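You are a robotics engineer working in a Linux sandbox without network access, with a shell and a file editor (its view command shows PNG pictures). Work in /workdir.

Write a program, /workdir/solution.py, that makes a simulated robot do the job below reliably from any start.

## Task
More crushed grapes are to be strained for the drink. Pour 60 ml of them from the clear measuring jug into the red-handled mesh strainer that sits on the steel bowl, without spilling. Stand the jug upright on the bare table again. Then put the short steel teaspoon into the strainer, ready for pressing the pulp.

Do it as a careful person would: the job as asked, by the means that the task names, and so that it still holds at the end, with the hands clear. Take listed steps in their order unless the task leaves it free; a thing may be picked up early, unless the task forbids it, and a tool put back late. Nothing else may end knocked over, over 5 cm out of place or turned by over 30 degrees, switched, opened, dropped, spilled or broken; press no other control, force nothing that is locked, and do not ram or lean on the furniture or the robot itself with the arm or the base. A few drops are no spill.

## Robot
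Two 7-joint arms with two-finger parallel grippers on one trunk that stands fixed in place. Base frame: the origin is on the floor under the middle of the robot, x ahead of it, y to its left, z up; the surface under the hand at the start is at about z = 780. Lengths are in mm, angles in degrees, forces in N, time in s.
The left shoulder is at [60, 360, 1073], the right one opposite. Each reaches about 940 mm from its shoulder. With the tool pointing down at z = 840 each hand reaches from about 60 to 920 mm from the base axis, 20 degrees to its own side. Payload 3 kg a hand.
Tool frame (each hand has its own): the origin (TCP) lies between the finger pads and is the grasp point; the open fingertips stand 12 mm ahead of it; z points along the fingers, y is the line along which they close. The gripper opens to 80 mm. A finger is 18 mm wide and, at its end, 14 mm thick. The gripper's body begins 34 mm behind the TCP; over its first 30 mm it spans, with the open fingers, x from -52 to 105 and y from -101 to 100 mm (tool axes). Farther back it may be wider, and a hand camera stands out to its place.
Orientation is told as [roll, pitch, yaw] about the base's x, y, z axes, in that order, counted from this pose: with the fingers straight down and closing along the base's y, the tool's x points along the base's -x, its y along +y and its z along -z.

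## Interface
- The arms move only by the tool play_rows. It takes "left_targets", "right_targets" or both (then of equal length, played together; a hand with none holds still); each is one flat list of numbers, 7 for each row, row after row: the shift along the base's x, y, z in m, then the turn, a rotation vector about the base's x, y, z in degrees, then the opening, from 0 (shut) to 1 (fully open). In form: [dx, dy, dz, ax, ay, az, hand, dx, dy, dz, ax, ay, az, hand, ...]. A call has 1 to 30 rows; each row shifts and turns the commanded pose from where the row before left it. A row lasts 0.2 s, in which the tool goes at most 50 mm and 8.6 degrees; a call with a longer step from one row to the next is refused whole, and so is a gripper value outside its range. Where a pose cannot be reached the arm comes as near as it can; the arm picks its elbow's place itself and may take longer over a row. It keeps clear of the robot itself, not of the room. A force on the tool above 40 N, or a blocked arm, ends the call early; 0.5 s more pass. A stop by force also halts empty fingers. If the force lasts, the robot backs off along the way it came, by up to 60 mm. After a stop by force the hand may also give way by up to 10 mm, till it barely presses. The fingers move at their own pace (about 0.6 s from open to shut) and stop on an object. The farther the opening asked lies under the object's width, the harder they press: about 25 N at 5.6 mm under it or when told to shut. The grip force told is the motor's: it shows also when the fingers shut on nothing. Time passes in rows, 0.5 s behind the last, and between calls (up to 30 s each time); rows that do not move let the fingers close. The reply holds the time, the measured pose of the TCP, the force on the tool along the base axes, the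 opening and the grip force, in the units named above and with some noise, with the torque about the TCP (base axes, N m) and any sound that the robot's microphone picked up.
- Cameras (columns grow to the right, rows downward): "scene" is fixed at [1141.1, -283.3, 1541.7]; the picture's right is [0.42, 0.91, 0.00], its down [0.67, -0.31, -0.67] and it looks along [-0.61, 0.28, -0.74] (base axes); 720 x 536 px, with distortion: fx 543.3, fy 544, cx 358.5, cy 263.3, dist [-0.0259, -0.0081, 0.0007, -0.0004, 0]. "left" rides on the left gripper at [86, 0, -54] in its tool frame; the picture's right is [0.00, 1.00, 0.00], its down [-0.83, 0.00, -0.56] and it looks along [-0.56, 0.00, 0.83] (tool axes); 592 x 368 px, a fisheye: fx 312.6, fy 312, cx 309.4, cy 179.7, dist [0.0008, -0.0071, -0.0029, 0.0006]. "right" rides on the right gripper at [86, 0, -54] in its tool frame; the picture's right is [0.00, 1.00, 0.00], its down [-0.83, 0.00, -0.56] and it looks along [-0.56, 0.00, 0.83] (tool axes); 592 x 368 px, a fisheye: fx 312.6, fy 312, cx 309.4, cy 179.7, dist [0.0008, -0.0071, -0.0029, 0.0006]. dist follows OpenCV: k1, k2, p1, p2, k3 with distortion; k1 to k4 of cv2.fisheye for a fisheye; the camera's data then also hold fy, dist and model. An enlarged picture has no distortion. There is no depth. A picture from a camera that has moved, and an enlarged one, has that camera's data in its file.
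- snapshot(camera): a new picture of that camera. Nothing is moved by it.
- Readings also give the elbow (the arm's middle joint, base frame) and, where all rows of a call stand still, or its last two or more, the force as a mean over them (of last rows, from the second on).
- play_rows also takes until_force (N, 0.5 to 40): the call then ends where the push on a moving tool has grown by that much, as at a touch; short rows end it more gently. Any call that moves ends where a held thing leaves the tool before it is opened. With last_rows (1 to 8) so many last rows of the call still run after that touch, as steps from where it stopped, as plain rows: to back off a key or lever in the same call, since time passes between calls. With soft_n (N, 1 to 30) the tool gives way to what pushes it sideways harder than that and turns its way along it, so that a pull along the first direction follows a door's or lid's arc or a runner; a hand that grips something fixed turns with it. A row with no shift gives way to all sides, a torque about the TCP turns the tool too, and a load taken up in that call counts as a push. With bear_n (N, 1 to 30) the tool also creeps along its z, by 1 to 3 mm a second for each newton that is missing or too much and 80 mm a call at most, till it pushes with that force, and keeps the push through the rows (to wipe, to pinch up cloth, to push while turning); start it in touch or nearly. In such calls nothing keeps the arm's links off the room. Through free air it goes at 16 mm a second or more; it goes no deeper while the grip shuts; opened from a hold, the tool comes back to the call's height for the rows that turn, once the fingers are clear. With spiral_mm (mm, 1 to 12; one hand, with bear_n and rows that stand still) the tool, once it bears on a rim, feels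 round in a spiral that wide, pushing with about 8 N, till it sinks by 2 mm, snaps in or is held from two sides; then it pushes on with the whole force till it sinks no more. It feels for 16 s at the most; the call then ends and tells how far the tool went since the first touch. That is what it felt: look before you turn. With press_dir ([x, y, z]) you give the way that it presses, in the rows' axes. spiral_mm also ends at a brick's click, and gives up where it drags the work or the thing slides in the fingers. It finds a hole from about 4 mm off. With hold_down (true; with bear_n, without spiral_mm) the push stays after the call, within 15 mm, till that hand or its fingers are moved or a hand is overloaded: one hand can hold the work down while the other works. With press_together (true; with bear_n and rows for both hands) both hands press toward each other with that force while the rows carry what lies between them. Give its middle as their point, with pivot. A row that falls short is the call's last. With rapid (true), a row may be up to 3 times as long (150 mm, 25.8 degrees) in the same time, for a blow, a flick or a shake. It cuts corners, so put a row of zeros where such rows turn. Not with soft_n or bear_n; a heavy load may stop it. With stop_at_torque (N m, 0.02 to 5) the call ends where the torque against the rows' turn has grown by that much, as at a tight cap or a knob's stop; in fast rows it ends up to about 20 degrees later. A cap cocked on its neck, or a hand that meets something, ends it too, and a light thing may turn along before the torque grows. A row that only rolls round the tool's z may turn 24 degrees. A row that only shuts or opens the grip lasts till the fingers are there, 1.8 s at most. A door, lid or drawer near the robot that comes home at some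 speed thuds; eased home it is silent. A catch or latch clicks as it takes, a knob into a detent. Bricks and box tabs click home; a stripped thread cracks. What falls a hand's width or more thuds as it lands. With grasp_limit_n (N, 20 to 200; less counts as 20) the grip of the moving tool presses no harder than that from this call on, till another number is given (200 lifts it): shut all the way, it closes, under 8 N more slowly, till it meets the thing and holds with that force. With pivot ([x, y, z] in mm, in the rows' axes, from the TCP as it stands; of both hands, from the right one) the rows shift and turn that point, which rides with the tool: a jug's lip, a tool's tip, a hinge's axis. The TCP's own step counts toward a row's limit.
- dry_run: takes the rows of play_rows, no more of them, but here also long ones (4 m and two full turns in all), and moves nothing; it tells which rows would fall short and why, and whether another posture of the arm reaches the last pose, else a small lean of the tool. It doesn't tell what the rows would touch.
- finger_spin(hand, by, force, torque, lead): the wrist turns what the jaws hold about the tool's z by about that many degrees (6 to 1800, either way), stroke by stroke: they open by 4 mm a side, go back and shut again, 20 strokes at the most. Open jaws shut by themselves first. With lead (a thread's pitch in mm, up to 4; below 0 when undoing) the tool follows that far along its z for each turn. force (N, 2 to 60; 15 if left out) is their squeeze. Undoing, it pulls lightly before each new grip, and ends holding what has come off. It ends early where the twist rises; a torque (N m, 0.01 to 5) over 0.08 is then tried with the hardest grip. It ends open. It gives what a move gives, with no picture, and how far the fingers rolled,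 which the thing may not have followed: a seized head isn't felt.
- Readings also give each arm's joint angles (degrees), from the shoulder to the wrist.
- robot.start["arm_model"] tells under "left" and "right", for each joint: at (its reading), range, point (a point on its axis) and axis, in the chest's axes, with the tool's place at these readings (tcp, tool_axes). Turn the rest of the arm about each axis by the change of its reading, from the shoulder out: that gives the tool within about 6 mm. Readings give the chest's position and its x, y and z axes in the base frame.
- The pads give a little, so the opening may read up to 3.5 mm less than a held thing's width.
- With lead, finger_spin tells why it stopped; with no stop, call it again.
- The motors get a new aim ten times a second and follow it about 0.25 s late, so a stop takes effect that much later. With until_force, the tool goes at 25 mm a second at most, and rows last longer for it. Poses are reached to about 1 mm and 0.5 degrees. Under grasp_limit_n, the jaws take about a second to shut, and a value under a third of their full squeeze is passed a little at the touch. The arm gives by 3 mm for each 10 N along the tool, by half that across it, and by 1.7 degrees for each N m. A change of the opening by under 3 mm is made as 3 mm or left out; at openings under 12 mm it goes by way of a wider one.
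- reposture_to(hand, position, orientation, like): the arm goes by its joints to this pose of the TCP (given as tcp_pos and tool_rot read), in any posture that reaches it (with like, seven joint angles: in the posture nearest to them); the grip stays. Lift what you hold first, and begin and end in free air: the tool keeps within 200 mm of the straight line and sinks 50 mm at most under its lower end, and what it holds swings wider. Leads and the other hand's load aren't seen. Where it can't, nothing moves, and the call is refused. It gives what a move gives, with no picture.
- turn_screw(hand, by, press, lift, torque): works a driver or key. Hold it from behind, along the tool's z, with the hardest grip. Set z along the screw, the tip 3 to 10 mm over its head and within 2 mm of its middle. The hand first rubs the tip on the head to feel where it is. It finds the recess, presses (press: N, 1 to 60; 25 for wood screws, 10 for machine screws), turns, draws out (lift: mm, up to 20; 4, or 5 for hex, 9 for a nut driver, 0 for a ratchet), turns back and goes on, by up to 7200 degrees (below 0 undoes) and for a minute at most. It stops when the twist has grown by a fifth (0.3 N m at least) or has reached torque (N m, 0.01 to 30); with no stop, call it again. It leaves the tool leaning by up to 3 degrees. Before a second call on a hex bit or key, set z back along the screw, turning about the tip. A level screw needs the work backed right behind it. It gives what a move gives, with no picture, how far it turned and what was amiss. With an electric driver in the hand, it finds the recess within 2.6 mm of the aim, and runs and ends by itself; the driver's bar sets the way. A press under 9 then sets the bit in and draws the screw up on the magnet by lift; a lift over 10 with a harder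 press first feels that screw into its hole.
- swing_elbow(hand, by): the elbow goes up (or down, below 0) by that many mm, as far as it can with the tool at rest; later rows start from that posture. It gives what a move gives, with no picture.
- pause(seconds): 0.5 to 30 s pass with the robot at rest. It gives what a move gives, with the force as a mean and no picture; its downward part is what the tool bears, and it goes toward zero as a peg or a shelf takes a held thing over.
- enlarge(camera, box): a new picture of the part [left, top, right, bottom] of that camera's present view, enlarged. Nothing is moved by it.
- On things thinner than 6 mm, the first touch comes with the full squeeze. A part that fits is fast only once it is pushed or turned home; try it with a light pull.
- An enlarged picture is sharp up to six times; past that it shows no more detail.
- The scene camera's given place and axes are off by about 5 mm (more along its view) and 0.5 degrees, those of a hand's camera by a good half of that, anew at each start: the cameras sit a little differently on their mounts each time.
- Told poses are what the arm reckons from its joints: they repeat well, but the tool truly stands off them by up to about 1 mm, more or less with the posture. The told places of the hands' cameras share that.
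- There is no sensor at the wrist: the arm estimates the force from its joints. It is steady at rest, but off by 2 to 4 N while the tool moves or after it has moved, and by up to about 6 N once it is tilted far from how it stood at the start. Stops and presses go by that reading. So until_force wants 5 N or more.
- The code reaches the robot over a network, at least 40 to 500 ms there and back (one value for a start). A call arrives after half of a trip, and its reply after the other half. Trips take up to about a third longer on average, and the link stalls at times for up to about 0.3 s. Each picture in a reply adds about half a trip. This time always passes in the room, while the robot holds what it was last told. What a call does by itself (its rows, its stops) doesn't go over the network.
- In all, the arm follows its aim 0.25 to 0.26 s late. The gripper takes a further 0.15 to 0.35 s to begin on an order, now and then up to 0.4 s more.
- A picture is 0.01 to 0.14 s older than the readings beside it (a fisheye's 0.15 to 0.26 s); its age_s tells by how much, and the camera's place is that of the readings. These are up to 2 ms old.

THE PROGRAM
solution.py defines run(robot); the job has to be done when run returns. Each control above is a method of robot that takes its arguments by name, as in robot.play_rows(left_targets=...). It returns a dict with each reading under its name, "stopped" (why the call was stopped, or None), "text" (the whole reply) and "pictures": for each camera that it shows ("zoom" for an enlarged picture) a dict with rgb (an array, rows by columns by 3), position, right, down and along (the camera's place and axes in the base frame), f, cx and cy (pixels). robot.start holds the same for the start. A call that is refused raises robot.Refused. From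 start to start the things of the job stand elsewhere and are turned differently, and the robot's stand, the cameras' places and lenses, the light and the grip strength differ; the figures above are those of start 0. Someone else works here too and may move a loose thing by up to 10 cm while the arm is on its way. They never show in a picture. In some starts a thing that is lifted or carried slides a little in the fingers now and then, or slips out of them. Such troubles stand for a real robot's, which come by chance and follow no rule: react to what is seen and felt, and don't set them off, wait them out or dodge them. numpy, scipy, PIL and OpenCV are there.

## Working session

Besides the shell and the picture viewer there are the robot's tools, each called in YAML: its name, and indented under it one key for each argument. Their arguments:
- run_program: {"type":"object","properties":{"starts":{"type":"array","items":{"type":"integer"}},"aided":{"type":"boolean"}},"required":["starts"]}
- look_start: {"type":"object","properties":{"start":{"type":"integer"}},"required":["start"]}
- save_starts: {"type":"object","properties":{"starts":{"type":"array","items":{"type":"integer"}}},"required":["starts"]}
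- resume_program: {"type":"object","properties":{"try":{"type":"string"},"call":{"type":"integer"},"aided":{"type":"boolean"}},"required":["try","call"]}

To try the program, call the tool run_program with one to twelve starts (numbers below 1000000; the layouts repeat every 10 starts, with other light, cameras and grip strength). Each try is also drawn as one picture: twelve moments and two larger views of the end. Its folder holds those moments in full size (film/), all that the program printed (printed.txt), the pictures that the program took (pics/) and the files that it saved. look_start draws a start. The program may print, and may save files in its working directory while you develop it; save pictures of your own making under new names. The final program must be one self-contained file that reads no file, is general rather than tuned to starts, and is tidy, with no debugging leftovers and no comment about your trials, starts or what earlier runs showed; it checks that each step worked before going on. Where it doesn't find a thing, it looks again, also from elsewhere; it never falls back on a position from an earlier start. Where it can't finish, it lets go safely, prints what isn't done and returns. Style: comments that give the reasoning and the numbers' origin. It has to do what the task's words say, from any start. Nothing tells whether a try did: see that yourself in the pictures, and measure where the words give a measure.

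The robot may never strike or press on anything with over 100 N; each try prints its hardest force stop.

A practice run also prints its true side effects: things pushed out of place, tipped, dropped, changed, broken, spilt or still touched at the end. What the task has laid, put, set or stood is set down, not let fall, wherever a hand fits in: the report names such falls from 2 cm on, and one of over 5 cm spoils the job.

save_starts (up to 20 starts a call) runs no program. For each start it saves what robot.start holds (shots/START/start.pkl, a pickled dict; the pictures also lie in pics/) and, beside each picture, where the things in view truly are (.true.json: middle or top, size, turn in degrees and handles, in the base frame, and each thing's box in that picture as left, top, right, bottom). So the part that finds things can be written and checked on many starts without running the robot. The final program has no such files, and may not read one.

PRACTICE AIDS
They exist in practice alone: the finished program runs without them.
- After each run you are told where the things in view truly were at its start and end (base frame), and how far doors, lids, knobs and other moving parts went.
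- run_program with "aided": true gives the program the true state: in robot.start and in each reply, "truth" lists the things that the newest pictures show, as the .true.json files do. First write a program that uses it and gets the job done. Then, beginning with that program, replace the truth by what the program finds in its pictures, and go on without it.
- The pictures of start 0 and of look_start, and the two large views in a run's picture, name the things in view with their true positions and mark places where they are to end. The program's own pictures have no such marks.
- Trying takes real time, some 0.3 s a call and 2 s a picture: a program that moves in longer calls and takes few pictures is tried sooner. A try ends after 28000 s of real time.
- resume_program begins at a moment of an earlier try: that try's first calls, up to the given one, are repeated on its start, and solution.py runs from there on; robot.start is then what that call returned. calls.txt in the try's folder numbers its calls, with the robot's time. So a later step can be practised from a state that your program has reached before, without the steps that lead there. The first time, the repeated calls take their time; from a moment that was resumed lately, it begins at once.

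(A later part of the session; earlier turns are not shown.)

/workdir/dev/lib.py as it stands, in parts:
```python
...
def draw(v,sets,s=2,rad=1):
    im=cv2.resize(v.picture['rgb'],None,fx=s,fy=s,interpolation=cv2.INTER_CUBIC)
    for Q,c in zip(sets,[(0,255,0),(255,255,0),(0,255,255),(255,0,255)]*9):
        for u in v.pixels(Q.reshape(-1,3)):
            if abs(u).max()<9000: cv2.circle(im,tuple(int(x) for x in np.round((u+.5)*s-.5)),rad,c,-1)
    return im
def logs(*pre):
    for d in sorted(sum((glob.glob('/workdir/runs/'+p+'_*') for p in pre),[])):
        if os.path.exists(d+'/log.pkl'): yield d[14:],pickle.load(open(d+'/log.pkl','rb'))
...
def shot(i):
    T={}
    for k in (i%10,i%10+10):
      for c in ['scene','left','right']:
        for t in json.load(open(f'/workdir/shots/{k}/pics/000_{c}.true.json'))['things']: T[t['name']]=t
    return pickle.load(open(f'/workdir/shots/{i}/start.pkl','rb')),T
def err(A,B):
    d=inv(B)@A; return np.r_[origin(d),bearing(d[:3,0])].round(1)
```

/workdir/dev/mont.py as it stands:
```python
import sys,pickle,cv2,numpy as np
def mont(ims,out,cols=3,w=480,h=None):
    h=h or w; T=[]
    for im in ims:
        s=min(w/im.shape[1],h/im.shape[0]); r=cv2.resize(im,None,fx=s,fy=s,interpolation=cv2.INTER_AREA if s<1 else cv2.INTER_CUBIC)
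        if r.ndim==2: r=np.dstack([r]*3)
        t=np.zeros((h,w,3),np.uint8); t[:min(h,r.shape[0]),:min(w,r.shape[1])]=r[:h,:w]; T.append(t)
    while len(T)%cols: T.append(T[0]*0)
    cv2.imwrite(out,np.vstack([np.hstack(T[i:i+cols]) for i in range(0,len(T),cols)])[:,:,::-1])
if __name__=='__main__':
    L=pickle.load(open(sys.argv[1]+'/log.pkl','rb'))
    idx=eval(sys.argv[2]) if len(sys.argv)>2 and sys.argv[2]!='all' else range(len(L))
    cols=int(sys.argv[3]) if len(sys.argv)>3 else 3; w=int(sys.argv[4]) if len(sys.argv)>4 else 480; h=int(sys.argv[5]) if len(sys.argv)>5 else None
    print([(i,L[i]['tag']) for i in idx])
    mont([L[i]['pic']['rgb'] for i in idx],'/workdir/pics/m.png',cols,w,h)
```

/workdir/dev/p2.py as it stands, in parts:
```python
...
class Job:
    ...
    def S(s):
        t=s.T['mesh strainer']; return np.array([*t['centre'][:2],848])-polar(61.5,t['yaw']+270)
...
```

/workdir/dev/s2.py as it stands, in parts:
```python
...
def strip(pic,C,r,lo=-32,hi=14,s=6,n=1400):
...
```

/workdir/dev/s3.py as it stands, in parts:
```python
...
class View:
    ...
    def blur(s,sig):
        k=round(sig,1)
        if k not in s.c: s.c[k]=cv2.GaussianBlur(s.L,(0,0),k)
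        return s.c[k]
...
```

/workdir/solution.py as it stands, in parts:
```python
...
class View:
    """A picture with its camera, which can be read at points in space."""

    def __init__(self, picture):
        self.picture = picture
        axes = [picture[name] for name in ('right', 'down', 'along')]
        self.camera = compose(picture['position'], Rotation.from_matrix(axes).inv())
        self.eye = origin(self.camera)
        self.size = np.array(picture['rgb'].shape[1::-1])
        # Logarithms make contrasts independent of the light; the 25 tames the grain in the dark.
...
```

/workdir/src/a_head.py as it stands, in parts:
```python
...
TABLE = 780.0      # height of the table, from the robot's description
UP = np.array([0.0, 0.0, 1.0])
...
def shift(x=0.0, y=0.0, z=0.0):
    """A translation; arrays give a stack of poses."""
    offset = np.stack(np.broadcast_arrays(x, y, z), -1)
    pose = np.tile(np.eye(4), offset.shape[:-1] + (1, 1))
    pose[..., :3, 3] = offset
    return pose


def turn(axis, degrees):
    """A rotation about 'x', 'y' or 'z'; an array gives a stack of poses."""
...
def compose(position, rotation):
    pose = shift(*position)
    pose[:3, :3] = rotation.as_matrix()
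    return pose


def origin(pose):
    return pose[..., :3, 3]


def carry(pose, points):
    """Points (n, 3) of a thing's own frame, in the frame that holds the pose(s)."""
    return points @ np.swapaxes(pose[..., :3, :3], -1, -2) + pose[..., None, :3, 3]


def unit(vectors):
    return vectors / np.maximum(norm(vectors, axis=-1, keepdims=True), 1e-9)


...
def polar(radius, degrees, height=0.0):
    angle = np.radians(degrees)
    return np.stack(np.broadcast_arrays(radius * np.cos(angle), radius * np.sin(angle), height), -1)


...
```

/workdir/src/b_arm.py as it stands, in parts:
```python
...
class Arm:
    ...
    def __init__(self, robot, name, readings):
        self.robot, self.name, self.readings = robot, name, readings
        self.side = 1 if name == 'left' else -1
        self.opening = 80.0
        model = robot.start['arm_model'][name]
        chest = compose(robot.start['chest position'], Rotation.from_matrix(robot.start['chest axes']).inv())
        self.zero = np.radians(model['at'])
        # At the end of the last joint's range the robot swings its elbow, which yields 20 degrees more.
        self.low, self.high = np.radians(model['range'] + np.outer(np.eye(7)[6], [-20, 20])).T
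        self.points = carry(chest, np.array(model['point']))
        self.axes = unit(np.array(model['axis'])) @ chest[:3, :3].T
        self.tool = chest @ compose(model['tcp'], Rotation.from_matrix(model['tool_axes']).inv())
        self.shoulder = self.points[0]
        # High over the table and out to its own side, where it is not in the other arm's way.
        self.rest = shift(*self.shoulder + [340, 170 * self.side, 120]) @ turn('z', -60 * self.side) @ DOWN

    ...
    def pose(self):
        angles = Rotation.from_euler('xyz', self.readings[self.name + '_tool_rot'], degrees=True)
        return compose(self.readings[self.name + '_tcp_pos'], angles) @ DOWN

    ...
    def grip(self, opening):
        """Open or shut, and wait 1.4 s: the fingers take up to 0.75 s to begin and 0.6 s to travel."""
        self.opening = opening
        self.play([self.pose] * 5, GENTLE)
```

View /workdir/pics/m.png

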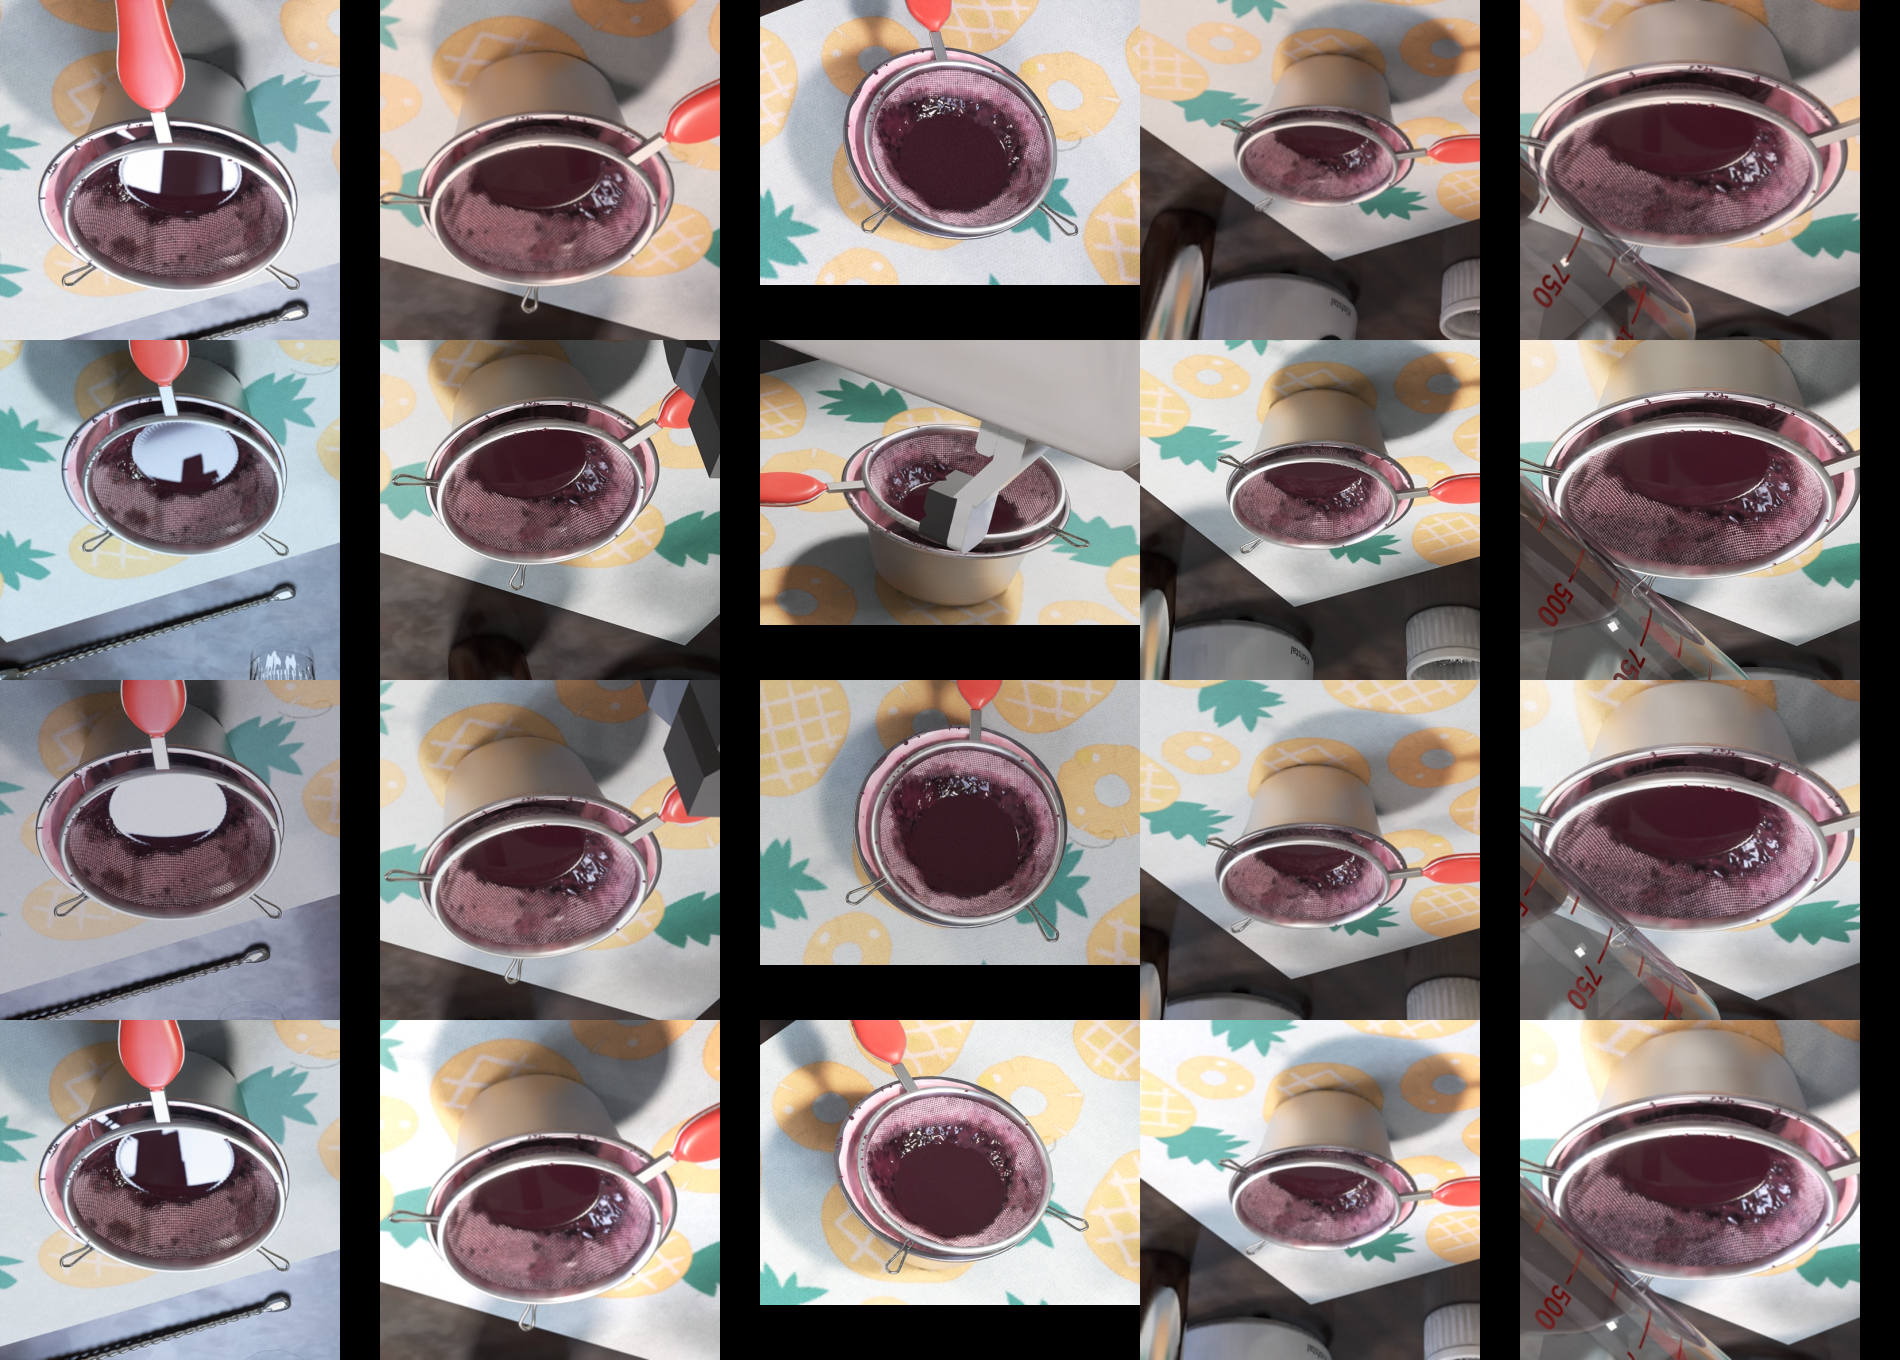

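```bash
cd /workdir && cp src/c_view.py dev/c_view_old.py && cat > src/c_view.py <<'EOF'

# --------------------------------------------------------------- pictures

# Weights on log(R, G, B). The last two rows sum to 0, so they don't change with the brightness;
# the second is about 0 on brown wood and high on anything stained by grapes.
LAYERS = np.float32([[0.33, 0.33, 0.33], [0.35, -1, 0.65], [1, -0.6, -0.4]])
GREY, PURPLE, RED = range(3)


def curve(points):
    """An outline: points with their tangents. Closed ones run anticlockwise."""
    return np.stack([points, unit(np.gradient(points, axis=0))]).astype(np.float32)


def grid(*axes):
    """All combinations of the axes' values, along the last dimension."""
    return np.stack(np.meshgrid(*axes, indexing='ij'), -1)


class View:
    """A picture with its camera, which can be read at points in space."""

    def __init__(self, picture):
        self.picture = picture
        axes = [picture[name] for name in ('right', 'down', 'along')]
        self.camera = compose(picture['position'], Rotation.from_matrix(axes).inv())
        self.eye = origin(self.camera)
        self.size = np.array(picture['rgb'].shape[1::-1])
        # Logarithms make contrasts independent of the light; the 25 tames the grain in the dark.
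        self.layers = np.log(picture['rgb'].astype(np.float32) + 25) @ LAYERS.T

    def pixels(self, points, camera=None):
        camera = np.float32(self.camera if camera is None else camera)
        x, y, z = np.moveaxis((np.float32(points) - origin(camera)) @ camera[:3, :3], -1, 0)
        lens, k = self.picture, self.picture.get('dist')
        if lens.get('model') == 'fisheye':
            radius = np.hypot(x, y) + 1e-6
            angle = np.arctan2(radius, z)
            scale = angle * np.polyval(np.float32([*k[::-1], 1]), angle * angle) / radius
            u, v = x * scale, y * scale
        else:
            u, v = x / np.maximum(z, 1), y / np.maximum(z, 1)
            if k is not None:
                square = np.minimum(u * u + v * v, 2)   # the polynomial folds back far outside the picture
                scale = np.polyval(np.float32([k[4], k[1], k[0], 1]), square)
                u, v = (u * scale + 2 * k[2] * u * v + k[3] * (square + 2 * u * u),
                        v * scale + 2 * k[3] * u * v + k[2] * (square + 2 * v * v))
        return np.float32(np.stack([lens['cx'] + lens['f'] * u, lens['cy'] + lens.get('fy', lens['f']) * v], -1))

    def read(self, points, blur=0.0):
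        """The layers (first dimension) at the points, blurred by so many mm; NaN outside the picture."""
        layers = self.layers
        if blur:
            distance = norm(points.reshape(-1, 3)[::7].mean(0) - self.eye)
            layers = cv2.GaussianBlur(layers, (0, 0), max(0.6, blur * self.picture['f'] / distance))
        pixels = self.pixels(points).reshape(-1, points.shape[-2], 2)
        values = cv2.remap(layers, pixels, None, cv2.INTER_LINEAR, borderValue=(np.nan,) * 3)
        return np.moveaxis(values.reshape(points.shape), -1, 0)

    def across(self, points, tangents):
        """Unit vectors square to a curve and to the line of sight; seen from above, they point out of an outline."""
        return unit(np.cross(points - np.float32(self.eye), tangents))

    def probe(self, poses, outline, width):
        """The layers at width mm inside an outline, on it and as far outside it, for a stack of poses."""
        points, tangents = outline[:, None] @ np.swapaxes(np.float32(poses[:, :3, :3]), 1, 2)
        points += origin(poses)[:, None]
        side = width * self.across(points, tangents)
        return np.swapaxes(self.read(np.stack([points - side, points, points + side]), width / 2.5), 0, 1)


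def share(contrast, typical):
    """About the share of an outline's points that show a contrast; a few glaring ones can't outvote the rest."""
    return np.nan_to_num(np.tanh(contrast / typical)).mean(-1)


def best_fit(score, trials, step, widths):
    """The parameters with the highest score(parameter sets, width), and that score.

    The trials are scored with the first, widest probe. The best is then refined
    on ever finer grids of 5 values a parameter, with ever narrower probes.
    """
    trials = trials.reshape(-1, len(step))
    around = np.array(list(itertools.product((0, -1, 1, -2, 2), repeat=len(step)))) * step
    for k, width in enumerate(widths):
        scores = np.concatenate([score(part, width) for part in np.array_split(trials, len(trials) // 2000 + 1)])
        best = trials[scores.argmax()]
        trials = best + around * 0.6 ** (k + 1)
    return best, scores.max()

EOF
cat > src/d_things.py <<'EOF'

# ----------------------------------------------------------------- things
# All sizes are those of the utensils, as measured in enlarged pictures.

def level_pose(parameters):
    """The pose(s) for x, y, z, yaw."""
    x, y, z, yaw = np.moveaxis(parameters, -1, 0)
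    return shift(x, y, z) @ turn('z', yaw)


class Thing:
    """A utensil. Its origin lies at a round patch that grapes have coloured, and x runs toward its handle.

    Each has: height (of the origin, at rest), patch (its radius, and its height over the origin),
    extent (middle and radius of a ball that holds all of it) and score, which is 1 for a perfect fit.
    """

    def candidates(self, views):
        """The places, likeliest first, where the views show a purple patch of the right size."""
        radius, rise = self.patch
        cell = radius / 5
        # The part of the table that the hands can reach.
        plane = grid(np.arange(200, 950, cell), np.arange(-650, 700, cell), self.height)[:, :, 0]
        total = 0
        for view in views:
            purple = view.read(plane + rise * UP, cell)[PURPLE]
            # The second highest of eight values around the patch: the handle may take one.
            ring = np.sort([np.roll(purple, np.rint(step[:2]).astype(int), (0, 1))
                            for step in polar(8, np.arange(0, 360, 45))], 0)[-2]
            middle = cv2.blur(np.nan_to_num(purple, nan=-1), (7, 7))
            total = total + np.sqrt(np.fmax(middle - ring, 0))   # the root favours what several views agree on
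        total = cv2.blur(total, (3, 3))
        peaks = (total == cv2.dilate(total, np.ones((15, 15)))) & (total > 0)
        return plane[peaks][np.argsort(-total[peaks])]

    def fit(self, view, near, reach=15):
        """The best pose within reach of a place, at any yaw, and its score.

        A camera's place is off by some mm, so the fit may leave the true height; the
        result is brought back to it along the line of sight, where a picture tells least.
        """
        span = np.arange(-reach, reach + 1, 3)
        trials = np.r_[near[:2], self.height, 0] + grid(span, span, 0, np.arange(0, 360, 4))
        best, score = best_fit(lambda sets, width: self.score(view, level_pose(sets), width),
                               trials, (3, 3, 3, 4), (4, 4, 3, 2.5, 2, 1.5, 1.5))
        return level_pose(best), score


class Jug(Thing):
    name, height, patch, extent = 'jug', TABLE, (50, 15), (np.array([0, 0, 75]), 125)
    TOP = 145.0
    LIP = np.array([-71.0, 0.0, 143.0])

    def __init__(self):
        # The spout is two tangents that leave the rim 35 degrees to either side.
        angle = np.arange(-178, 180, 4)
        self.rim = curve(polar(np.minimum(59 / np.cos(np.radians(np.maximum(abs(angle) - 145, 0))), 70.3),
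                               angle, self.TOP))
        self.spout = abs(angle) > 152
        # The red scale: long ticks with their figures every 250 ml, short ticks between them.
        marks = ([(z, -110, -93) for z in (121.6, 95.5, 67, 37)] + [(z, -110, -101) for z in (108.6, 81.4, 52.3)]
                 + [(121.6, -89, -67), (95.5, -89, -77), (67, -89, -77), (37, -89, -77)])
        self.scale = np.hstack([curve(polar(self.radius(z), np.arange(a, b, 2), z)) for z, a, b in marks])

    def radius(self, z):
        return 50.5 + 9.5 * z / self.TOP

    def scale_score(self, view, poses, width):
        one, on, other = view.probe(poses, self.scale, max(width, 2.5))[:, RED]
        return share(on - np.maximum(one, other), 0.05)

    def score(self, view, poses, width):
        """The clear rim shows as a light line; the spout and the scale tell the yaw."""
        inside, on, outside = view.probe(poses, self.rim, width)[:, GREY]
        light = 2 * on - inside - outside
        return (0.45 * share(light, 0.1) + 0.15 * share(light[:, self.spout], 0.1)
                + 0.4 * self.scale_score(view, poses, width))


class Strainer(Thing):
    name, height, patch, extent = 'strainer', TABLE + 68, (55, -8), (np.array([0, 0, 0]), 190)

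    def __init__(self):
        self.mouth = curve(polar(57, np.arange(0, 360, 5)))
        self.grip = curve(polar(np.arange(95, 175, 5), 0))

    def score(self, view, poses, width):
        """Dark purple mesh inside a steel rim, and a red grip that points at its middle."""
        inside, _, outside = view.probe(poses, self.mouth, width)
        one, on, other = view.probe(poses, self.grip, 18)[:, RED]
        return (0.45 * share((inside - outside)[PURPLE], 0.08) + 0.3 * share((outside - inside)[GREY], 0.3)
                + 0.25 * share(on - np.maximum(one, other), 0.2))


class Spoon(Thing):
    name, height, patch, extent = 'teaspoon', TABLE, (15, 6), (np.array([0, 0, 0]), 130)
    # Along the spoon: half its width, and the height of its edge over the table.
    SHAPE = np.array([(-27, 0, 6), (-24, 4, 6), (-15, 8.7, 7), (-5, 11.8, 8), (3, 12.5, 8.5), (15, 10, 9),
                      (25, 3.8, 10), (33, 2.2, 10), (45, 2.3, 9.5), (65, 3.2, 7.5), (85, 4.6, 4.5),
                      (105, 5.8, 2.5), (113, 4.7, 2.5), (118, 0, 2.5)])

    def __init__(self):
        corners = np.vstack([self.SHAPE * [1, -1, 1], self.SHAPE[-2::-1]])
        steps = np.arange(0, len(corners) - 1, 1 / 3)
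        self.outline = curve(np.transpose([np.interp(steps, range(len(corners)), column) for column in corners.T]))
        self.bowl = self.outline[0, :, 0] < 25

    def score(self, view, poses, width):
        """Steel mirrors the room, so its edge may be light or dark; the bowl is stained."""
        inside, _, outside = view.probe(poses, self.outline, width)
        step = inside - outside
        edge = abs(step[GREY]) - abs(outside - np.roll(outside, 1, -1))[GREY]
        return (0.4 * share(edge[:, ~self.bowl], 0.15) + 0.3 * share(edge[:, self.bowl], 0.15)
                + 0.3 * share(step[PURPLE][:, self.bowl], 0.06))


JUG, STRAINER, SPOON = Jug(), Strainer(), Spoon()

EOF
sed -i 's/return shift(\*t\[.centre.\]\[:2\],780)@turn(.z.,t\[.yaw.\])$/&@shift(-45)/' dev/lib.py && grep tQ dev/lib.py
cat > dev/q6.py <<'EOF'
from lib import *
TR={'jug':(JUG,tJ),'spoon':(SPOON,tQ),'strainer':(STRAINER,tS)}
def rank(n,V,T):
    o=[]
    for k,(th,f) in TR.items():
        c=th.candidates(V); d=norm((c-origin(f(T)))[:,:2],axis=1); o.append('%s #%d %.0f'%(k,d.argmin(),d.min()))
    print(n,o)
if __name__=='__main__':
  for n,L in logs('013','014'): t=time.time(); rank(n,[View(e['pic']) for e in L[:3]],L[2]['truth'])
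  print(time.time()-t)
  for i in range(20):
    d,T=shot(i); rank(i,[View(p) for p in d['pictures'].values()],T)
EOF
cat > dev/q7.py <<'EOF'
from q6 import *
import re
k=sys.argv[1]; th,f=TR[k]; rng=np.random.default_rng(0); ims=[]
for n,L in logs(*sys.argv[2].split(',')):
    o=[]
    for e in L:
        if re.search(sys.argv[3],e['tag']+'/'+e['cam']+'/'+e['kind']):
            v=View(e['pic']); J=f(e['truth']); t=time.time(); F,s=th.fit(v,origin(J)+rng.uniform(-8,8,3)); t=time.time()-t
            E=err(F,J); o.append('%s %s %s %.2f'%(e['tag'].replace(k,'').strip(),e['cam'][0],E.round().astype(int).tolist(),s))
            if abs(E).max()>12 or s<.5: ims.append(draw(v,[carry(F,c[0]) for c in th.__dict__.values() if c.ndim==3],1))
    print(n,' | '.join(o).replace(', ',','),'%.1fs'%t)
if ims: mont(ims,'/workdir/pics/m.png',4,450,450)
EOF
cd dev; python q6.py; python q7.py jug 013,014 'survey jug|jug hover1.*zoom|jug hover2|jug set';python q7.py spoon 013,014 'survey spoon|spoon hover1.*zoom|spoon hover2'; python q7.py strainer 013,014 'survey strainer|strainer rest|spoon left.*zoom|survey/scene'
```

```text
def tQ(T): t=T['teaspoon']; return shift(*t['centre'][:2],780)@turn('z',t['yaw'])@shift(-45)
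013_start0 ['jug #0 2', 'spoon #0 3', 'strainer #0 23']
014_start1 ['jug #0 9', 'spoon #0 11', 'strainer #0 10']
014_start16 ['jug #0 15', 'spoon #0 1', 'strainer #0 6']
014_start2 ['jug #0 6', 'spoon #0 7', 'strainer #0 7']
014_start3 ['jug #0 13', 'spoon #0 4', 'strainer #0 6']
014_start5 ['jug #0 13', 'spoon #0 5', 'strainer #0 7']
014_start8 ['jug #0 19', 'spoon #0 6', 'strainer #0 5']
0.09227156639099121
0 ['jug #0 13', 'spoon #0 6', 'strainer #0 1']
1 ['jug #0 17', 'spoon #0 13', 'strainer #0 1']
2 ['jug #3 34', 'spoon #5 6', 'strainer #0 9']
3 ['jug #3 32', 'spoon #0 2', 'strainer #0 6']
4 ['jug #5 24', 'spoon #0 3', 'strainer #0 9']
5 ['jug #0 19', 'spoon #0 6', 'strainer #0 7']
6 ['jug #3 5', 'spoon #0 3', 'strainer #0 6']
7 ['jug #3 23', 'spoon #6 14', 'strainer #0 12']
8 ['jug #2 29', 'spoon #0 3', 'strainer #0 6']
9 ['jug #2 21', 'spoon #4 7', 'strainer #0 8']
10 ['jug #0 18', 'spoon #0 1', 'strainer #0 1']
11 ['jug #0 9', 'spoon #0 7', 'strainer #0 1']
12 ['jug #3 6', 'spoon #3 9', 'strainer #0 8']
13 ['jug #1 16', 'spoon #0 11', 'strainer #0 13']
14 ['jug #1 31', 'spoon #0 1', 'strainer #0 8']
15 ['jug #5 37', 'spoon #1 20', 'strainer #0 8']
16 ['jug #4 10', 'spoon #0 16', 'strainer #0 6']
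17 ['jug #2 31', 'spoon #6 4', 'strainer #0 6']
18 ['jug #3 9', 'spoon #1 6', 'strainer #0 12']
19 ['jug #4 8', 'spoon #2 3', 'strainer #0 9']
013_start0 survey l [-2,-1,2,0] 0.71 | survey r [4,-2,0,-1] 0.83 | survey s [4,10,-1,-1] 0.29 | hover1 l [1,-3,2,-2] 0.84 | hover2 l [-1,-1,1,-1] 0.73 | set l [0,-2,2,-2] 0.64 0.4s
014_start1 survey l [-4,2,1,-1] 0.89 | survey r [2,4,0,0] 0.73 | survey s [-15,-3,7,41] 0.25 | hover1 l [1,1,2,1] 0.81 | hover2 l [-1,2,2,2] 0.60 | set l [1,1,0,0] 0.72 0.4s
014_start16 survey l [-3,-2,-3,0] 0.79 | survey r [0,4,-3,0] 0.64 | survey s [-2,-9,-1,-1] 0.61 | hover1 l [4,2,-1,-2] 0.89 | hover2 l [5,0,0,0] 0.68 | set l [3,1,-1,0] 0.91 0.3s
014_start2 survey l [-1,-2,2,3] 0.58 | survey r [4,0,1,0] 0.86 | survey s [-5,7,-4,0] 0.64 | hover1 l [-2,0,-1,13] 0.44 | hover2 l [-4,-1,3,6] 0.51 | set l [-3,-3,2,7] 0.52 0.4s
014_start3 survey l [-1,6,4,-1] 0.90 | survey r [-3,-5,-1,1] 0.69 | survey s [-4,-8,2,0] 0.59 | hover1 l [3,-4,2,-4] 0.79 | hover2 l [1,-4,2,-1] 0.61 | set l [3,-4,2,0] 0.53 0.3s
014_start5 survey l [0,-5,1,0] 0.83 | survey r [1,0,5,0] 0.94 | survey s [1,-2,-6,1] 0.86 | hover1 l [4,0,2,-3] 0.93 | hover2 l [5,0,2,-2] 0.69 | set l [4,0,2,0] 0.86 0.6s
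014_start8 survey l [-2,1,3,7] 0.39 | survey r [1,0,-3,-1] 0.50 | survey s [-3,-3,-3,-2] 0.75 | hover1 l [-3,-3,6,1] 0.91 | hover2 l [-2,-3,6,1] 0.83 | set l [-3,-5,5,0] 0.77 0.3s
013_start0 survey l [-2,2,1,3] 0.61 | survey r [-3,-2,3,-1] 0.72 | survey s [12,8,6,-1] 0.96 | hover1 r [0,-2,3,-1] 0.87 | hover2 r [0,-2,0,-1] 0.79 0.2s
014_start1 survey l [2,0,-2,0] 0.83 | survey r [-1,-5,3,1] 0.87 | survey s [-5,-4,-3,0] 0.84 | hover1 l [1,-1,0,0] 0.89 | hover2 l [0,-1,2,0] 0.84 0.2s
014_start16 survey l [1,2,-4,1] 0.71 | survey r [6,1,-1,0] 0.76 | survey s [-5,10,6,2] 0.75 | hover1 l [1,-1,-2,0] 0.86 | hover2 l [1,-1,-2,-1] 0.85 0.2s
014_start2 survey l [-7,0,3,-1] 0.91 | survey r [0,-3,4,-1] 0.93 | survey s [-3,11,3,-1] 0.82 | hover1 r [-5,0,4,-1] 0.91 | hover2 r [-6,0,-1,1] 0.66 0.2s
014_start3 survey l [5,-2,0,0] 0.78 | survey r [2,2,4,1] 0.85 | survey s [-8,10,3,0] 0.79 | hover1 r [-3,-2,4,0] 0.86 | hover2 r [-4,-2,5,0] 0.90 0.2s
014_start5 survey l [1,-8,-4,3] 0.72 | survey r [1,4,-4,0] 0.76 | survey s [8,-3,3,0] 0.94 | hover1 r [0,0,9,0] 0.89 | hover2 r [0,0,7,0] 0.86 0.2s
014_start8 survey l [-2,1,-1,-1] 0.84 | survey r [-2,1,-1,0] 0.88 | survey s [-1,4,-2,1] 0.81 | hover1 l [4,-2,-1,2] 0.62 | hover2 l [1,0,2,1] 0.61 0.2s
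013_start0 survey s [-2,-10,1,1] 0.72 | survey l [-2,-2,0,4] 0.64 | survey r [-3,0,0,6] 0.67 | survey s [-2,-12,1,1] 0.47 | rest r [-7,-6,-3,8] 0.69 | spoon left r [-1,-6,3,2] 0.85 0.5s
014_start1 survey s [-4,-6,3,1] 0.75 | survey l [-5,0,-1,4] 0.49 | survey r [4,-2,-3,6] 0.64 | survey s [6,-7,-9,2] 0.57 | rest r [2,1,-4,2] 0.68 | spoon left l [0,-2,4,1] 0.91 0.5s
014_start16 survey s [-8,1,5,4] 0.62 | survey l [2,-2,0,3] 0.66 | survey r [5,0,-4,7] 0.67 | survey s [-9,1,4,6] 0.53 | rest r [4,8,-2,3] 0.71 | spoon left l [0,-4,2,1] 0.91 0.5s
014_start2 survey s [-10,-4,2,2] 0.69 | survey l [2,-8,3,5] 0.63 | survey r [0,-2,0,7] 0.62 | survey s [-11,-5,3,1] 0.56 | rest r [0,-2,0,2] 0.66 | spoon left r [-4,-4,2,0] 0.91 0.5s
014_start3 survey s [-4,-10,1,1] 0.67 | survey l [0,0,3,4] 0.50 | survey r [-5,0,5,5] 0.61 | survey s [-5,-11,1,2] 0.46 | rest r [-10,-9,3,9] 0.65 0.4s
014_start5 survey s [-5,-1,3,2] 0.73 | survey l [-2,1,1,4] 0.63 | survey r [-4,-6,5,8] 0.60 | survey s [-4,-2,1,2] 0.59 | rest r [-3,-8,4,2] 0.65 | spoon left r [-4,-2,7,0] 0.85 0.6s
014_start8 survey s [2,-6,8,0] 0.80 | survey l [1,-4,4,4] 0.54 | survey r [2,-2,-2,7] 0.71 | survey s [3,-2,0,2] 0.59 | rest r [1,0,-4,6] 0.70 | spoon left l [-4,-5,8,1] 0.82 0.5s
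```

```bash
cd /workdir/dev && cat > q8.py <<'EOF'
from q6 import *
ims=[]
for n,L in logs('014'):
    if n[4:]!='start2': continue
    for e in L:
        if (e['tag'],e['kind']) in (('jug hover1','zoom'),('jug hover2','left'),('jug shut','left')):
            v=View(e['pic']); J=tJ(e['truth']); F,s=JUG.fit(v,origin(J))
            ims+=[v.picture['rgb'],draw(v,[carry(F,JUG.rim[0]),carry(F,JUG.scale[0]),carry(J,JUG.rim[0])],1),np.clip(60+v.layers[...,2]*400,0,255).astype(np.uint8)]
mont(ims,'/workdir/pics/m.png',3,600,500)
for z in (-16,-12,-8,-4,0):
    STRAINER.grip[0,:,2]=z; E=[];S=[]
    for n,L in logs('013','014'):
        for e in L:
            if (e['tag'],e['kind']) in (('spoon left','zoom'),('survey','scene'),('survey','left'),('survey','right'),('strainer rest','zoom')):
                J=tS(e['truth']); F,s=STRAINER.fit(View(e['pic']),origin(J),6); E.append(err(F,J)); S.append(s)
    print(z,np.median(E,0),np.std(E,0).round(1),np.mean(S).round(3))
EOF
python q8.py
```

```text
-16 [-1.25 -2.25  0.9   0.25] [ 4.1  4.9  3.6 17.4] 0.628
-12 [-0.85 -2.    1.    0.15] [ 4.3  4.6  3.9 26.6] 0.63
-8 [-1.25 -2.1   1.2  -0.1 ] [ 4.3  4.7  3.8 13.7] 0.632
-4 [-2.   -1.95  1.2   1.2 ] [ 4.2  4.8  3.9 13.3] 0.633
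0 [-1.85 -2.3   1.6   2.6 ] [ 4.5  4.6  3.9 14.6] 0.634
```

View /workdir/pics/m.png

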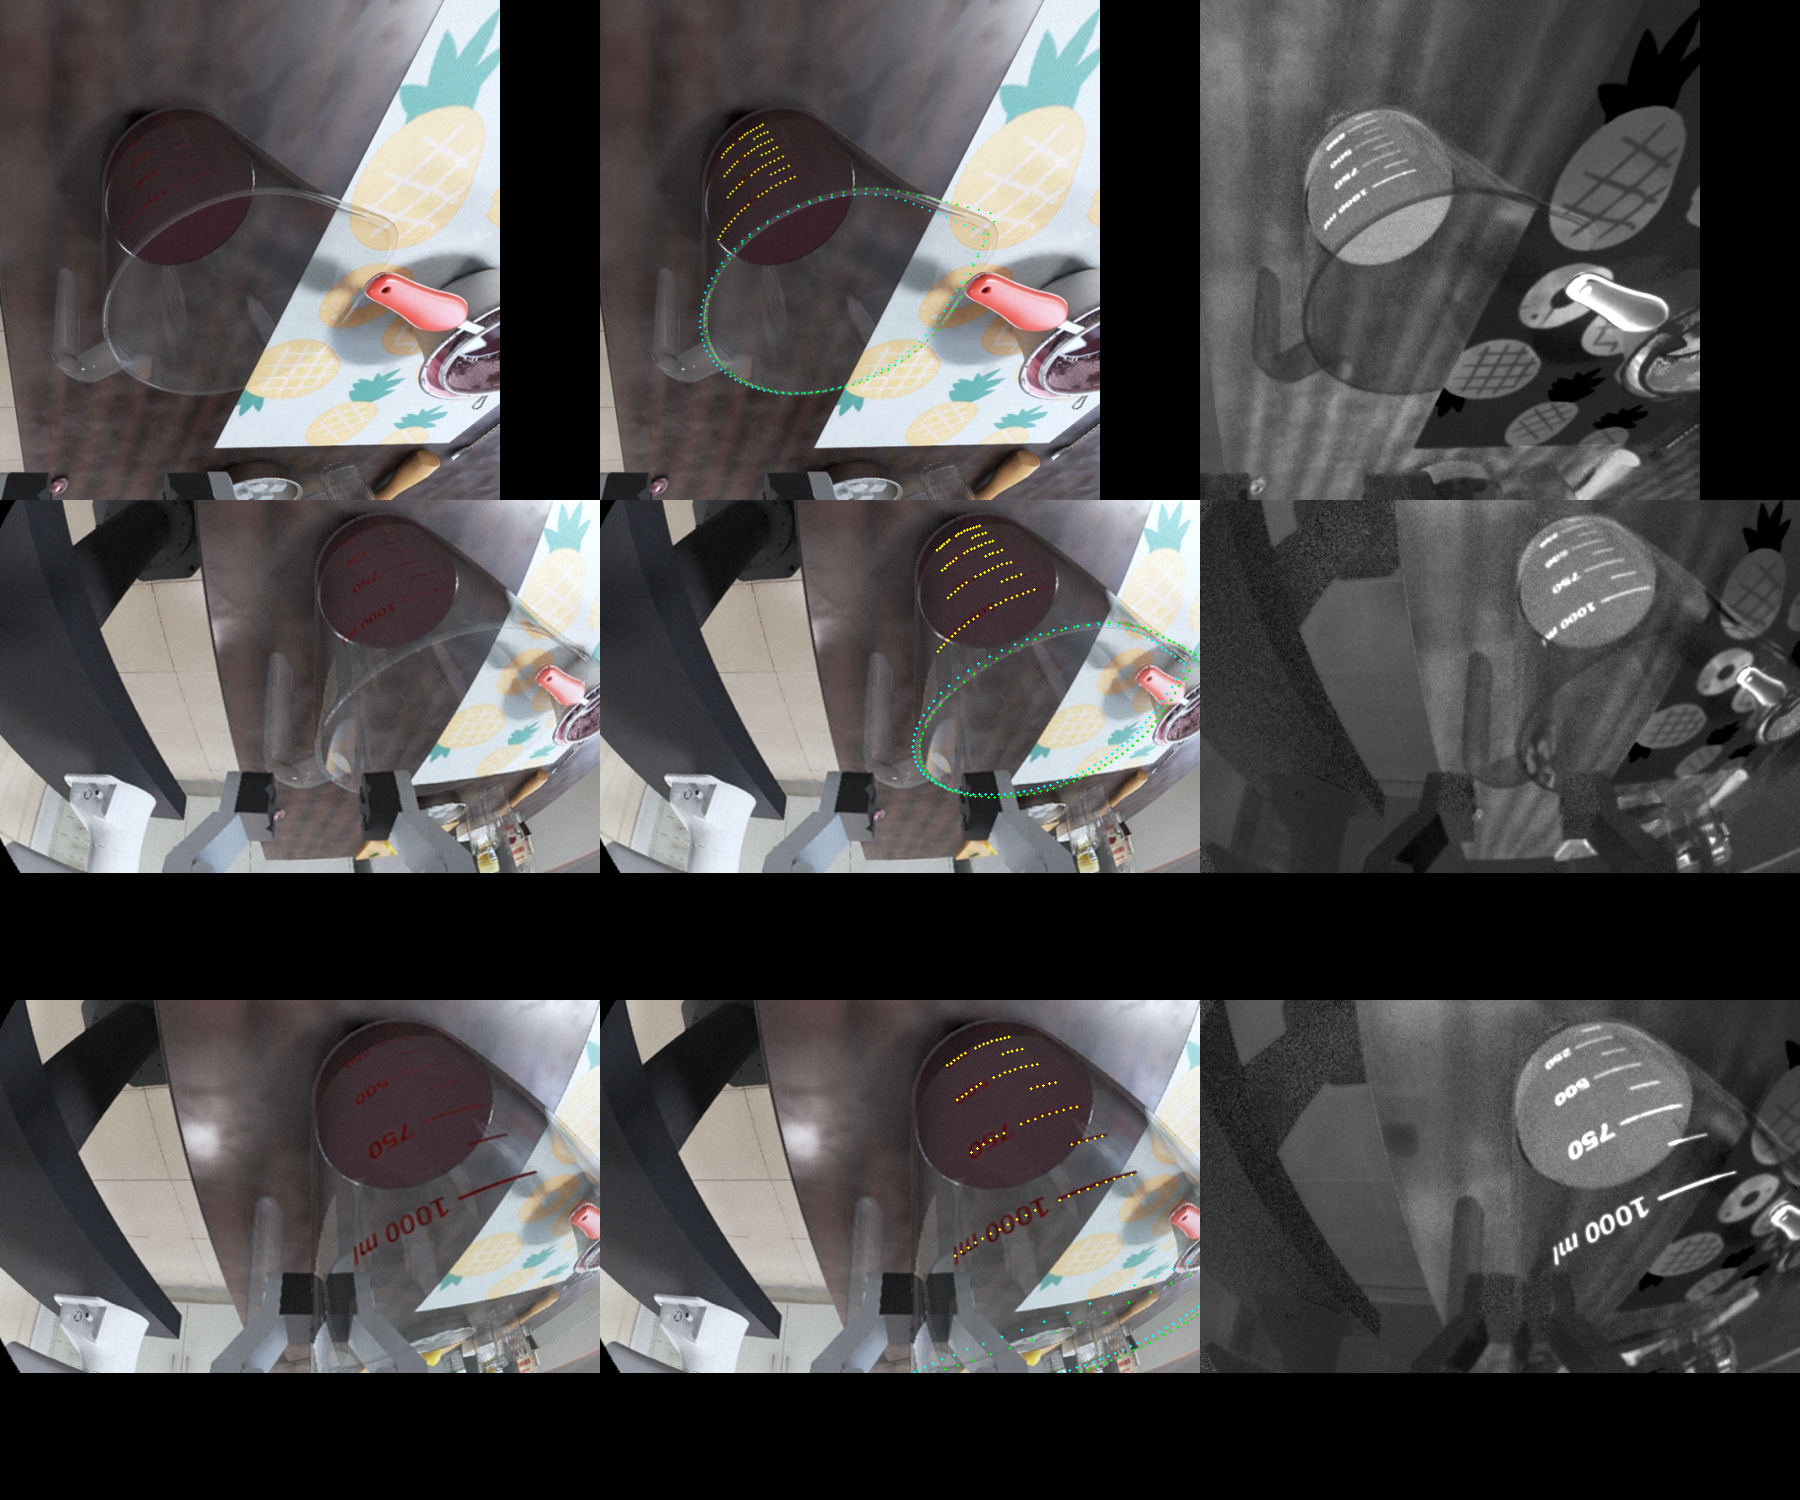

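```bash
cd /workdir && python - <<'EOF'
s=open('src/d_things.py').read()
s=s.replace('''        self.spout = abs(angle) > 152
''','''        self.handle = curve(np.array([(68, 0, 133), (80, 0, 132), (91, 0, 126)] + [(96, 0, z) for z in range(115, 30, -12)]))
''')
a=s.index('        """The clear rim shows'); b=s.index('class Strainer')
s=s[:a]+'''        """Clear plastic is a little lighter and less red than the wood behind it; the scale shows on any ground."""
        def sheen(outline, half_width):
            one, on, other = view.probe(poses, outline, half_width)
            line = 2 * on - one - other
            return share(line[GREY] - line[RED], 0.15)
        return 0.45 * sheen(self.rim, width) + 0.1 * sheen(self.handle, 14) + 0.45 * self.scale_score(view, poses, width)


'''+s[b:]
s=s.replace("polar(np.arange(95, 175, 5), 0))","polar(np.arange(95, 175, 5), 0, -8))")
s=s.replace("on - np.maximum(one, other), 0.05)","on - np.maximum(one, other), 0.07)")
open('src/d_things.py','w').write(s)
EOF
cd dev; python q7.py jug 013,014 'survey jug|jug hover1.*zoom|jug hover2|jug set'
```

```text
013_start0 survey l [-1,-2,1,-1] 0.59 | survey r [4,-2,0,-1] 0.71 | survey s [1,10,-3,-2] 0.31 | hover1 l [1,-3,2,-2] 0.78 | hover2 l [-1,-2,1,-1] 0.69 | set l [0,-2,2,-2] 0.56 0.5s
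014_start1 survey l [-4,2,0,0] 0.89 | survey r [3,0,-1,0] 0.75 | survey s [-4,-3,0,-1] 0.24 | hover1 l [1,2,2,0] 0.81 | hover2 l [1,2,2,-1] 0.67 | set l [1,1,0,0] 0.68 0.5s
014_start16 survey l [-3,-2,-4,1] 0.69 | survey r [-1,4,-3,0] 0.61 | survey s [-2,-9,-1,-1] 0.55 | hover1 l [4,1,-1,-1] 0.89 | hover2 l [2,1,0,1] 0.69 | set l [3,1,-1,0] 0.87 0.4s
014_start2 survey l [-2,-2,2,1] 0.65 | survey r [3,-1,0,-1] 0.85 | survey s [-4,7,-5,1] 0.62 | hover1 l [-3,-1,3,0] 0.73 | hover2 l [-3,-1,3,0] 0.59 | set l [-3,-3,2,-1] 0.61 0.5s
014_start3 survey l [-1,6,4,-1] 0.91 | survey r [-3,-3,0,0] 0.73 | survey s [-3,-8,1,-1] 0.55 | hover1 l [2,-4,2,1] 0.84 | hover2 l [2,-7,6,-1] 0.57 | set l [3,-4,1,2] 0.53 0.4s
014_start5 survey l [0,-5,1,0] 0.67 | survey r [2,0,5,0] 0.80 | survey s [2,-2,-6,0] 0.88 | hover1 l [4,0,2,-2] 0.88 | hover2 l [4,0,2,-2] 0.68 | set l [4,0,2,-1] 0.82 0.5s
014_start8 survey l [-2,1,5,16] 0.37 | survey r [1,0,-3,0] 0.62 | survey s [-4,-4,-5,0] 0.74 | hover1 l [-3,-3,5,1] 0.80 | hover2 l [-2,-3,6,0] 0.72 | set l [-2,-4,5,0] 0.62 0.4s
```

```bash
cd /workdir/dev && cat > q9.py <<'EOF'
from q6 import *
def slide(X): return shift(X[...,0],0,X[...,1])@turn('y',X[...,2])@turn('x',X[...,3])
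ims=[]
for n,L in logs('013','014'):
    print(n)
    for e in L:
        if e['kind']!='left': continue
        v=View(e['pic']); P=e['pose']['left']; t=e['truth'].get('measuring jug')
        if e['tag']=='jug hover2': J=tJ(e['truth'])
        if e['tag']=='jug shut':
            H=inv(P)@J; r=np.arange(-8,9,2)
            off,s=best_fit(lambda X,w:JUG.scale_score(v,P@shift(*X.T)@H,w),grid(r,r,r),(2,2,2),(5,5,4,4)); print('  off',off.round(1),s.round(2))
        if e['tag'] in('jug shut','jug lift','jug 45','jug after','jug back'):
            t0=time.time()
            x,s=best_fit(lambda X,w:JUG.scale_score(v,P@shift(*off)@slide(X)@H,w),grid(np.arange(-21,22,3),np.arange(-6,43,3),np.arange(-20,21,4),0),(3,3,4,3),(5,5,5,4,4,4))
            F=P@slide(x)@H; c=carry(F,np.array([[15,0,72.5]]))[0]
            print('  ',e['tag'],x.round(1),s.round(2),'err',((c-t['centre'])@F[:3,:3]).round(1),'tilt',round(np.degrees(np.arccos(F[2,2]))),t['tilt'],'%.1fs'%(time.time()-t0))
            if s<.5: ims.append(draw(v,[carry(P@shift(*off)@slide(x)@H,JUG.scale[0])],1))
if ims: mont(ims,'/workdir/pics/m.png',3,592,368)
EOF
python q9.py
```

```text
013_start0
  off [ 1.2 -1.2 -2.4] 0.83
   jug shut [-0.2  0.2  0.   0.2] 0.83 err [-0.6 -0.2  0.2] tilt 0 0 0.1s
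   jug lift [ 6.  24.3 -0.5  0.6] 0.7 err [-0.4  1.6 -3.4] tilt 1 2 0.1s
   jug 45 [ 7.7 33.7  3.5  0.3] 0.51 err [-0.9  2.7 -8.3] tilt 43 44 0.1s
   jug after [ 9.3 25.5  1.8 -1.3] 0.54 err [-0.7 -0.6 -0.2] tilt 76 76 0.1s
   jug back [ 9.  26.6  1.3  2.9] 0.69 err [ 0.9  1.7 -2. ] tilt 3 2 0.1s
014_start1
  off [-3.1  0.4  1.5] 0.73
   jug shut [ 0.3 -0.8 -0.6  0.2] 0.73 err [-0.8 -0.4  0.1] tilt 1 0 0.1s
   jug lift [ 6.2 17.2  0.2  2. ] 0.68 err [-0.4  0.2 -2.4] tilt 2 2 0.1s
   jug 45 [ 6.6 21.2  3.5  0.9] 0.36 err [-1.7  0.1 -5.8] tilt 44 46 0.1s
   jug after [ 5.5 20.5  3.7  0.8] 0.62 err [ 1.   0.9 -4.5] tilt 75 75 0.1s
   jug back [ 6.  16.   1.3  1.8] 0.75 err [ 0.8  0.4 -1.1] tilt 2 1 0.1s
014_start16
  off [-3.7 -3.3  0.9] 0.85
   jug shut [-0.2  0.1  0.2  0.4] 0.86 err [-0.6 -0.4 -0.9] tilt 0 0 0.1s
   jug lift [-0.7  0.7  0.6  1.8] 0.85 err [ 0.  -0.4 -1.7] tilt 2 1 0.1s
   jug 45 [-0.9  2.4  0.6 -0.2] 0.6 err [-1.3  1.8 -1.4] tilt 44 45 0.1s
   jug after [-1.   0.1 -0.2  1.7] 0.71 err [-0.   0.8 -0.9] tilt 71 69 0.1s
   jug back [0.2 0.  0.  1.5] 0.86 err [ 0.2  0.2 -0.4] tilt 2 1 0.1s
014_start2
  off [ 1.   0.2 -1.5] 0.62
   jug shut [-0.5  1.3  0.8 -0.3] 0.63 err [-0.3  0.2 -1.5] tilt 1 0 0.1s
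   jug lift [ 0.9 -0.8  0.5  0.1] 0.57 err [-1.  -1.4  0.8] tilt 0 1 0.1s
   jug 45 [-1.6  2.3  0.9  1.3] 0.47 err [ 2.5  1.  -1.6] tilt 46 45 0.1s
   jug after [ 0.  -0.5  0.5 -0.2] 0.58 err [-0.4  0.1  0.6] tilt 71 71 0.1s
   jug back [ 0.7 -1.4 -0.3  1.1] 0.63 err [ 0.4 -0.8  0.5] tilt 1 0 0.1s
014_start3
  off [-0.5 -4.  -2.7] 0.83
   jug shut [-0.2 -1.   0.   1. ] 0.84 err [-1.4 -0.9 -0.2] tilt 1 0 0.1s
   jug lift [ 3.9 11.5  0.9 -4.9] 0.79 err [-6.8  2.3  4.9] tilt 4 1 0.1s
   jug 45 [ 4.  17.   1.9  2.2] 0.58 err [ 1.1  2.2 -4.1] tilt 46 45 0.1s
   jug after [ 4.8 14.7  5.   3. ] 0.61 err [ 2.9  2.3 -3.4] tilt 78 75 0.1s
   jug back [10.5 22.8  6.4  3.9] 0.65 err [ 1.3 -0.3 -0.8] tilt 8 8 0.1s
014_start5
  off [-2.8 -3.7 -2.1] 0.87
   jug shut [-0.2 -0.4 -0.3  0.6] 0.87 err [-1.2  0.4  0.5] tilt 1 0 0.1s
   jug lift [-0.7  1.2  0.3  2.3] 0.87 err [-0.4  1.3 -1.3] tilt 2 1 0.1s
   jug 45 [-1.1  4.   2.1  0.3] 0.54 err [-0.4  1.1 -2.7] tilt 44 45 0.1s
   jug after [-1.7  3.7  1.7  1.8] 0.66 err [ 0.7  1.8 -4.3] tilt 69 68 0.1s
   jug back [ 0.4 -0.6 -0.2  1.5] 0.87 err [0.1 1.2 0.8] tilt 1 1 0.1s
014_start8
  off [ 2.4 -1.2 -6.9] 0.74
   jug shut [-0.2  0.   0.   0.2] 0.73 err [-1.1 -0.1  0.4] tilt 0 0 0.1s
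   jug lift [0.2 0.  0.1 0.7] 0.71 err [-1.   0.1 -0.4] tilt 1 1 0.1s
   jug 45 [-0.6  0.3 -0.9  1.2] 0.46 err [ 0.5  1.5 -0.6] tilt 46 45 0.1s
   jug after [-1.6  3.5  0.9 -0.4] 0.49 err [-0.5  1.8 -3.2] tilt 77 78 0.1s
   jug back [-0.3  0.1  0.1  0.7] 0.7 err [-1.  -0.1 -0.1] tilt 1 0 0.1s
```

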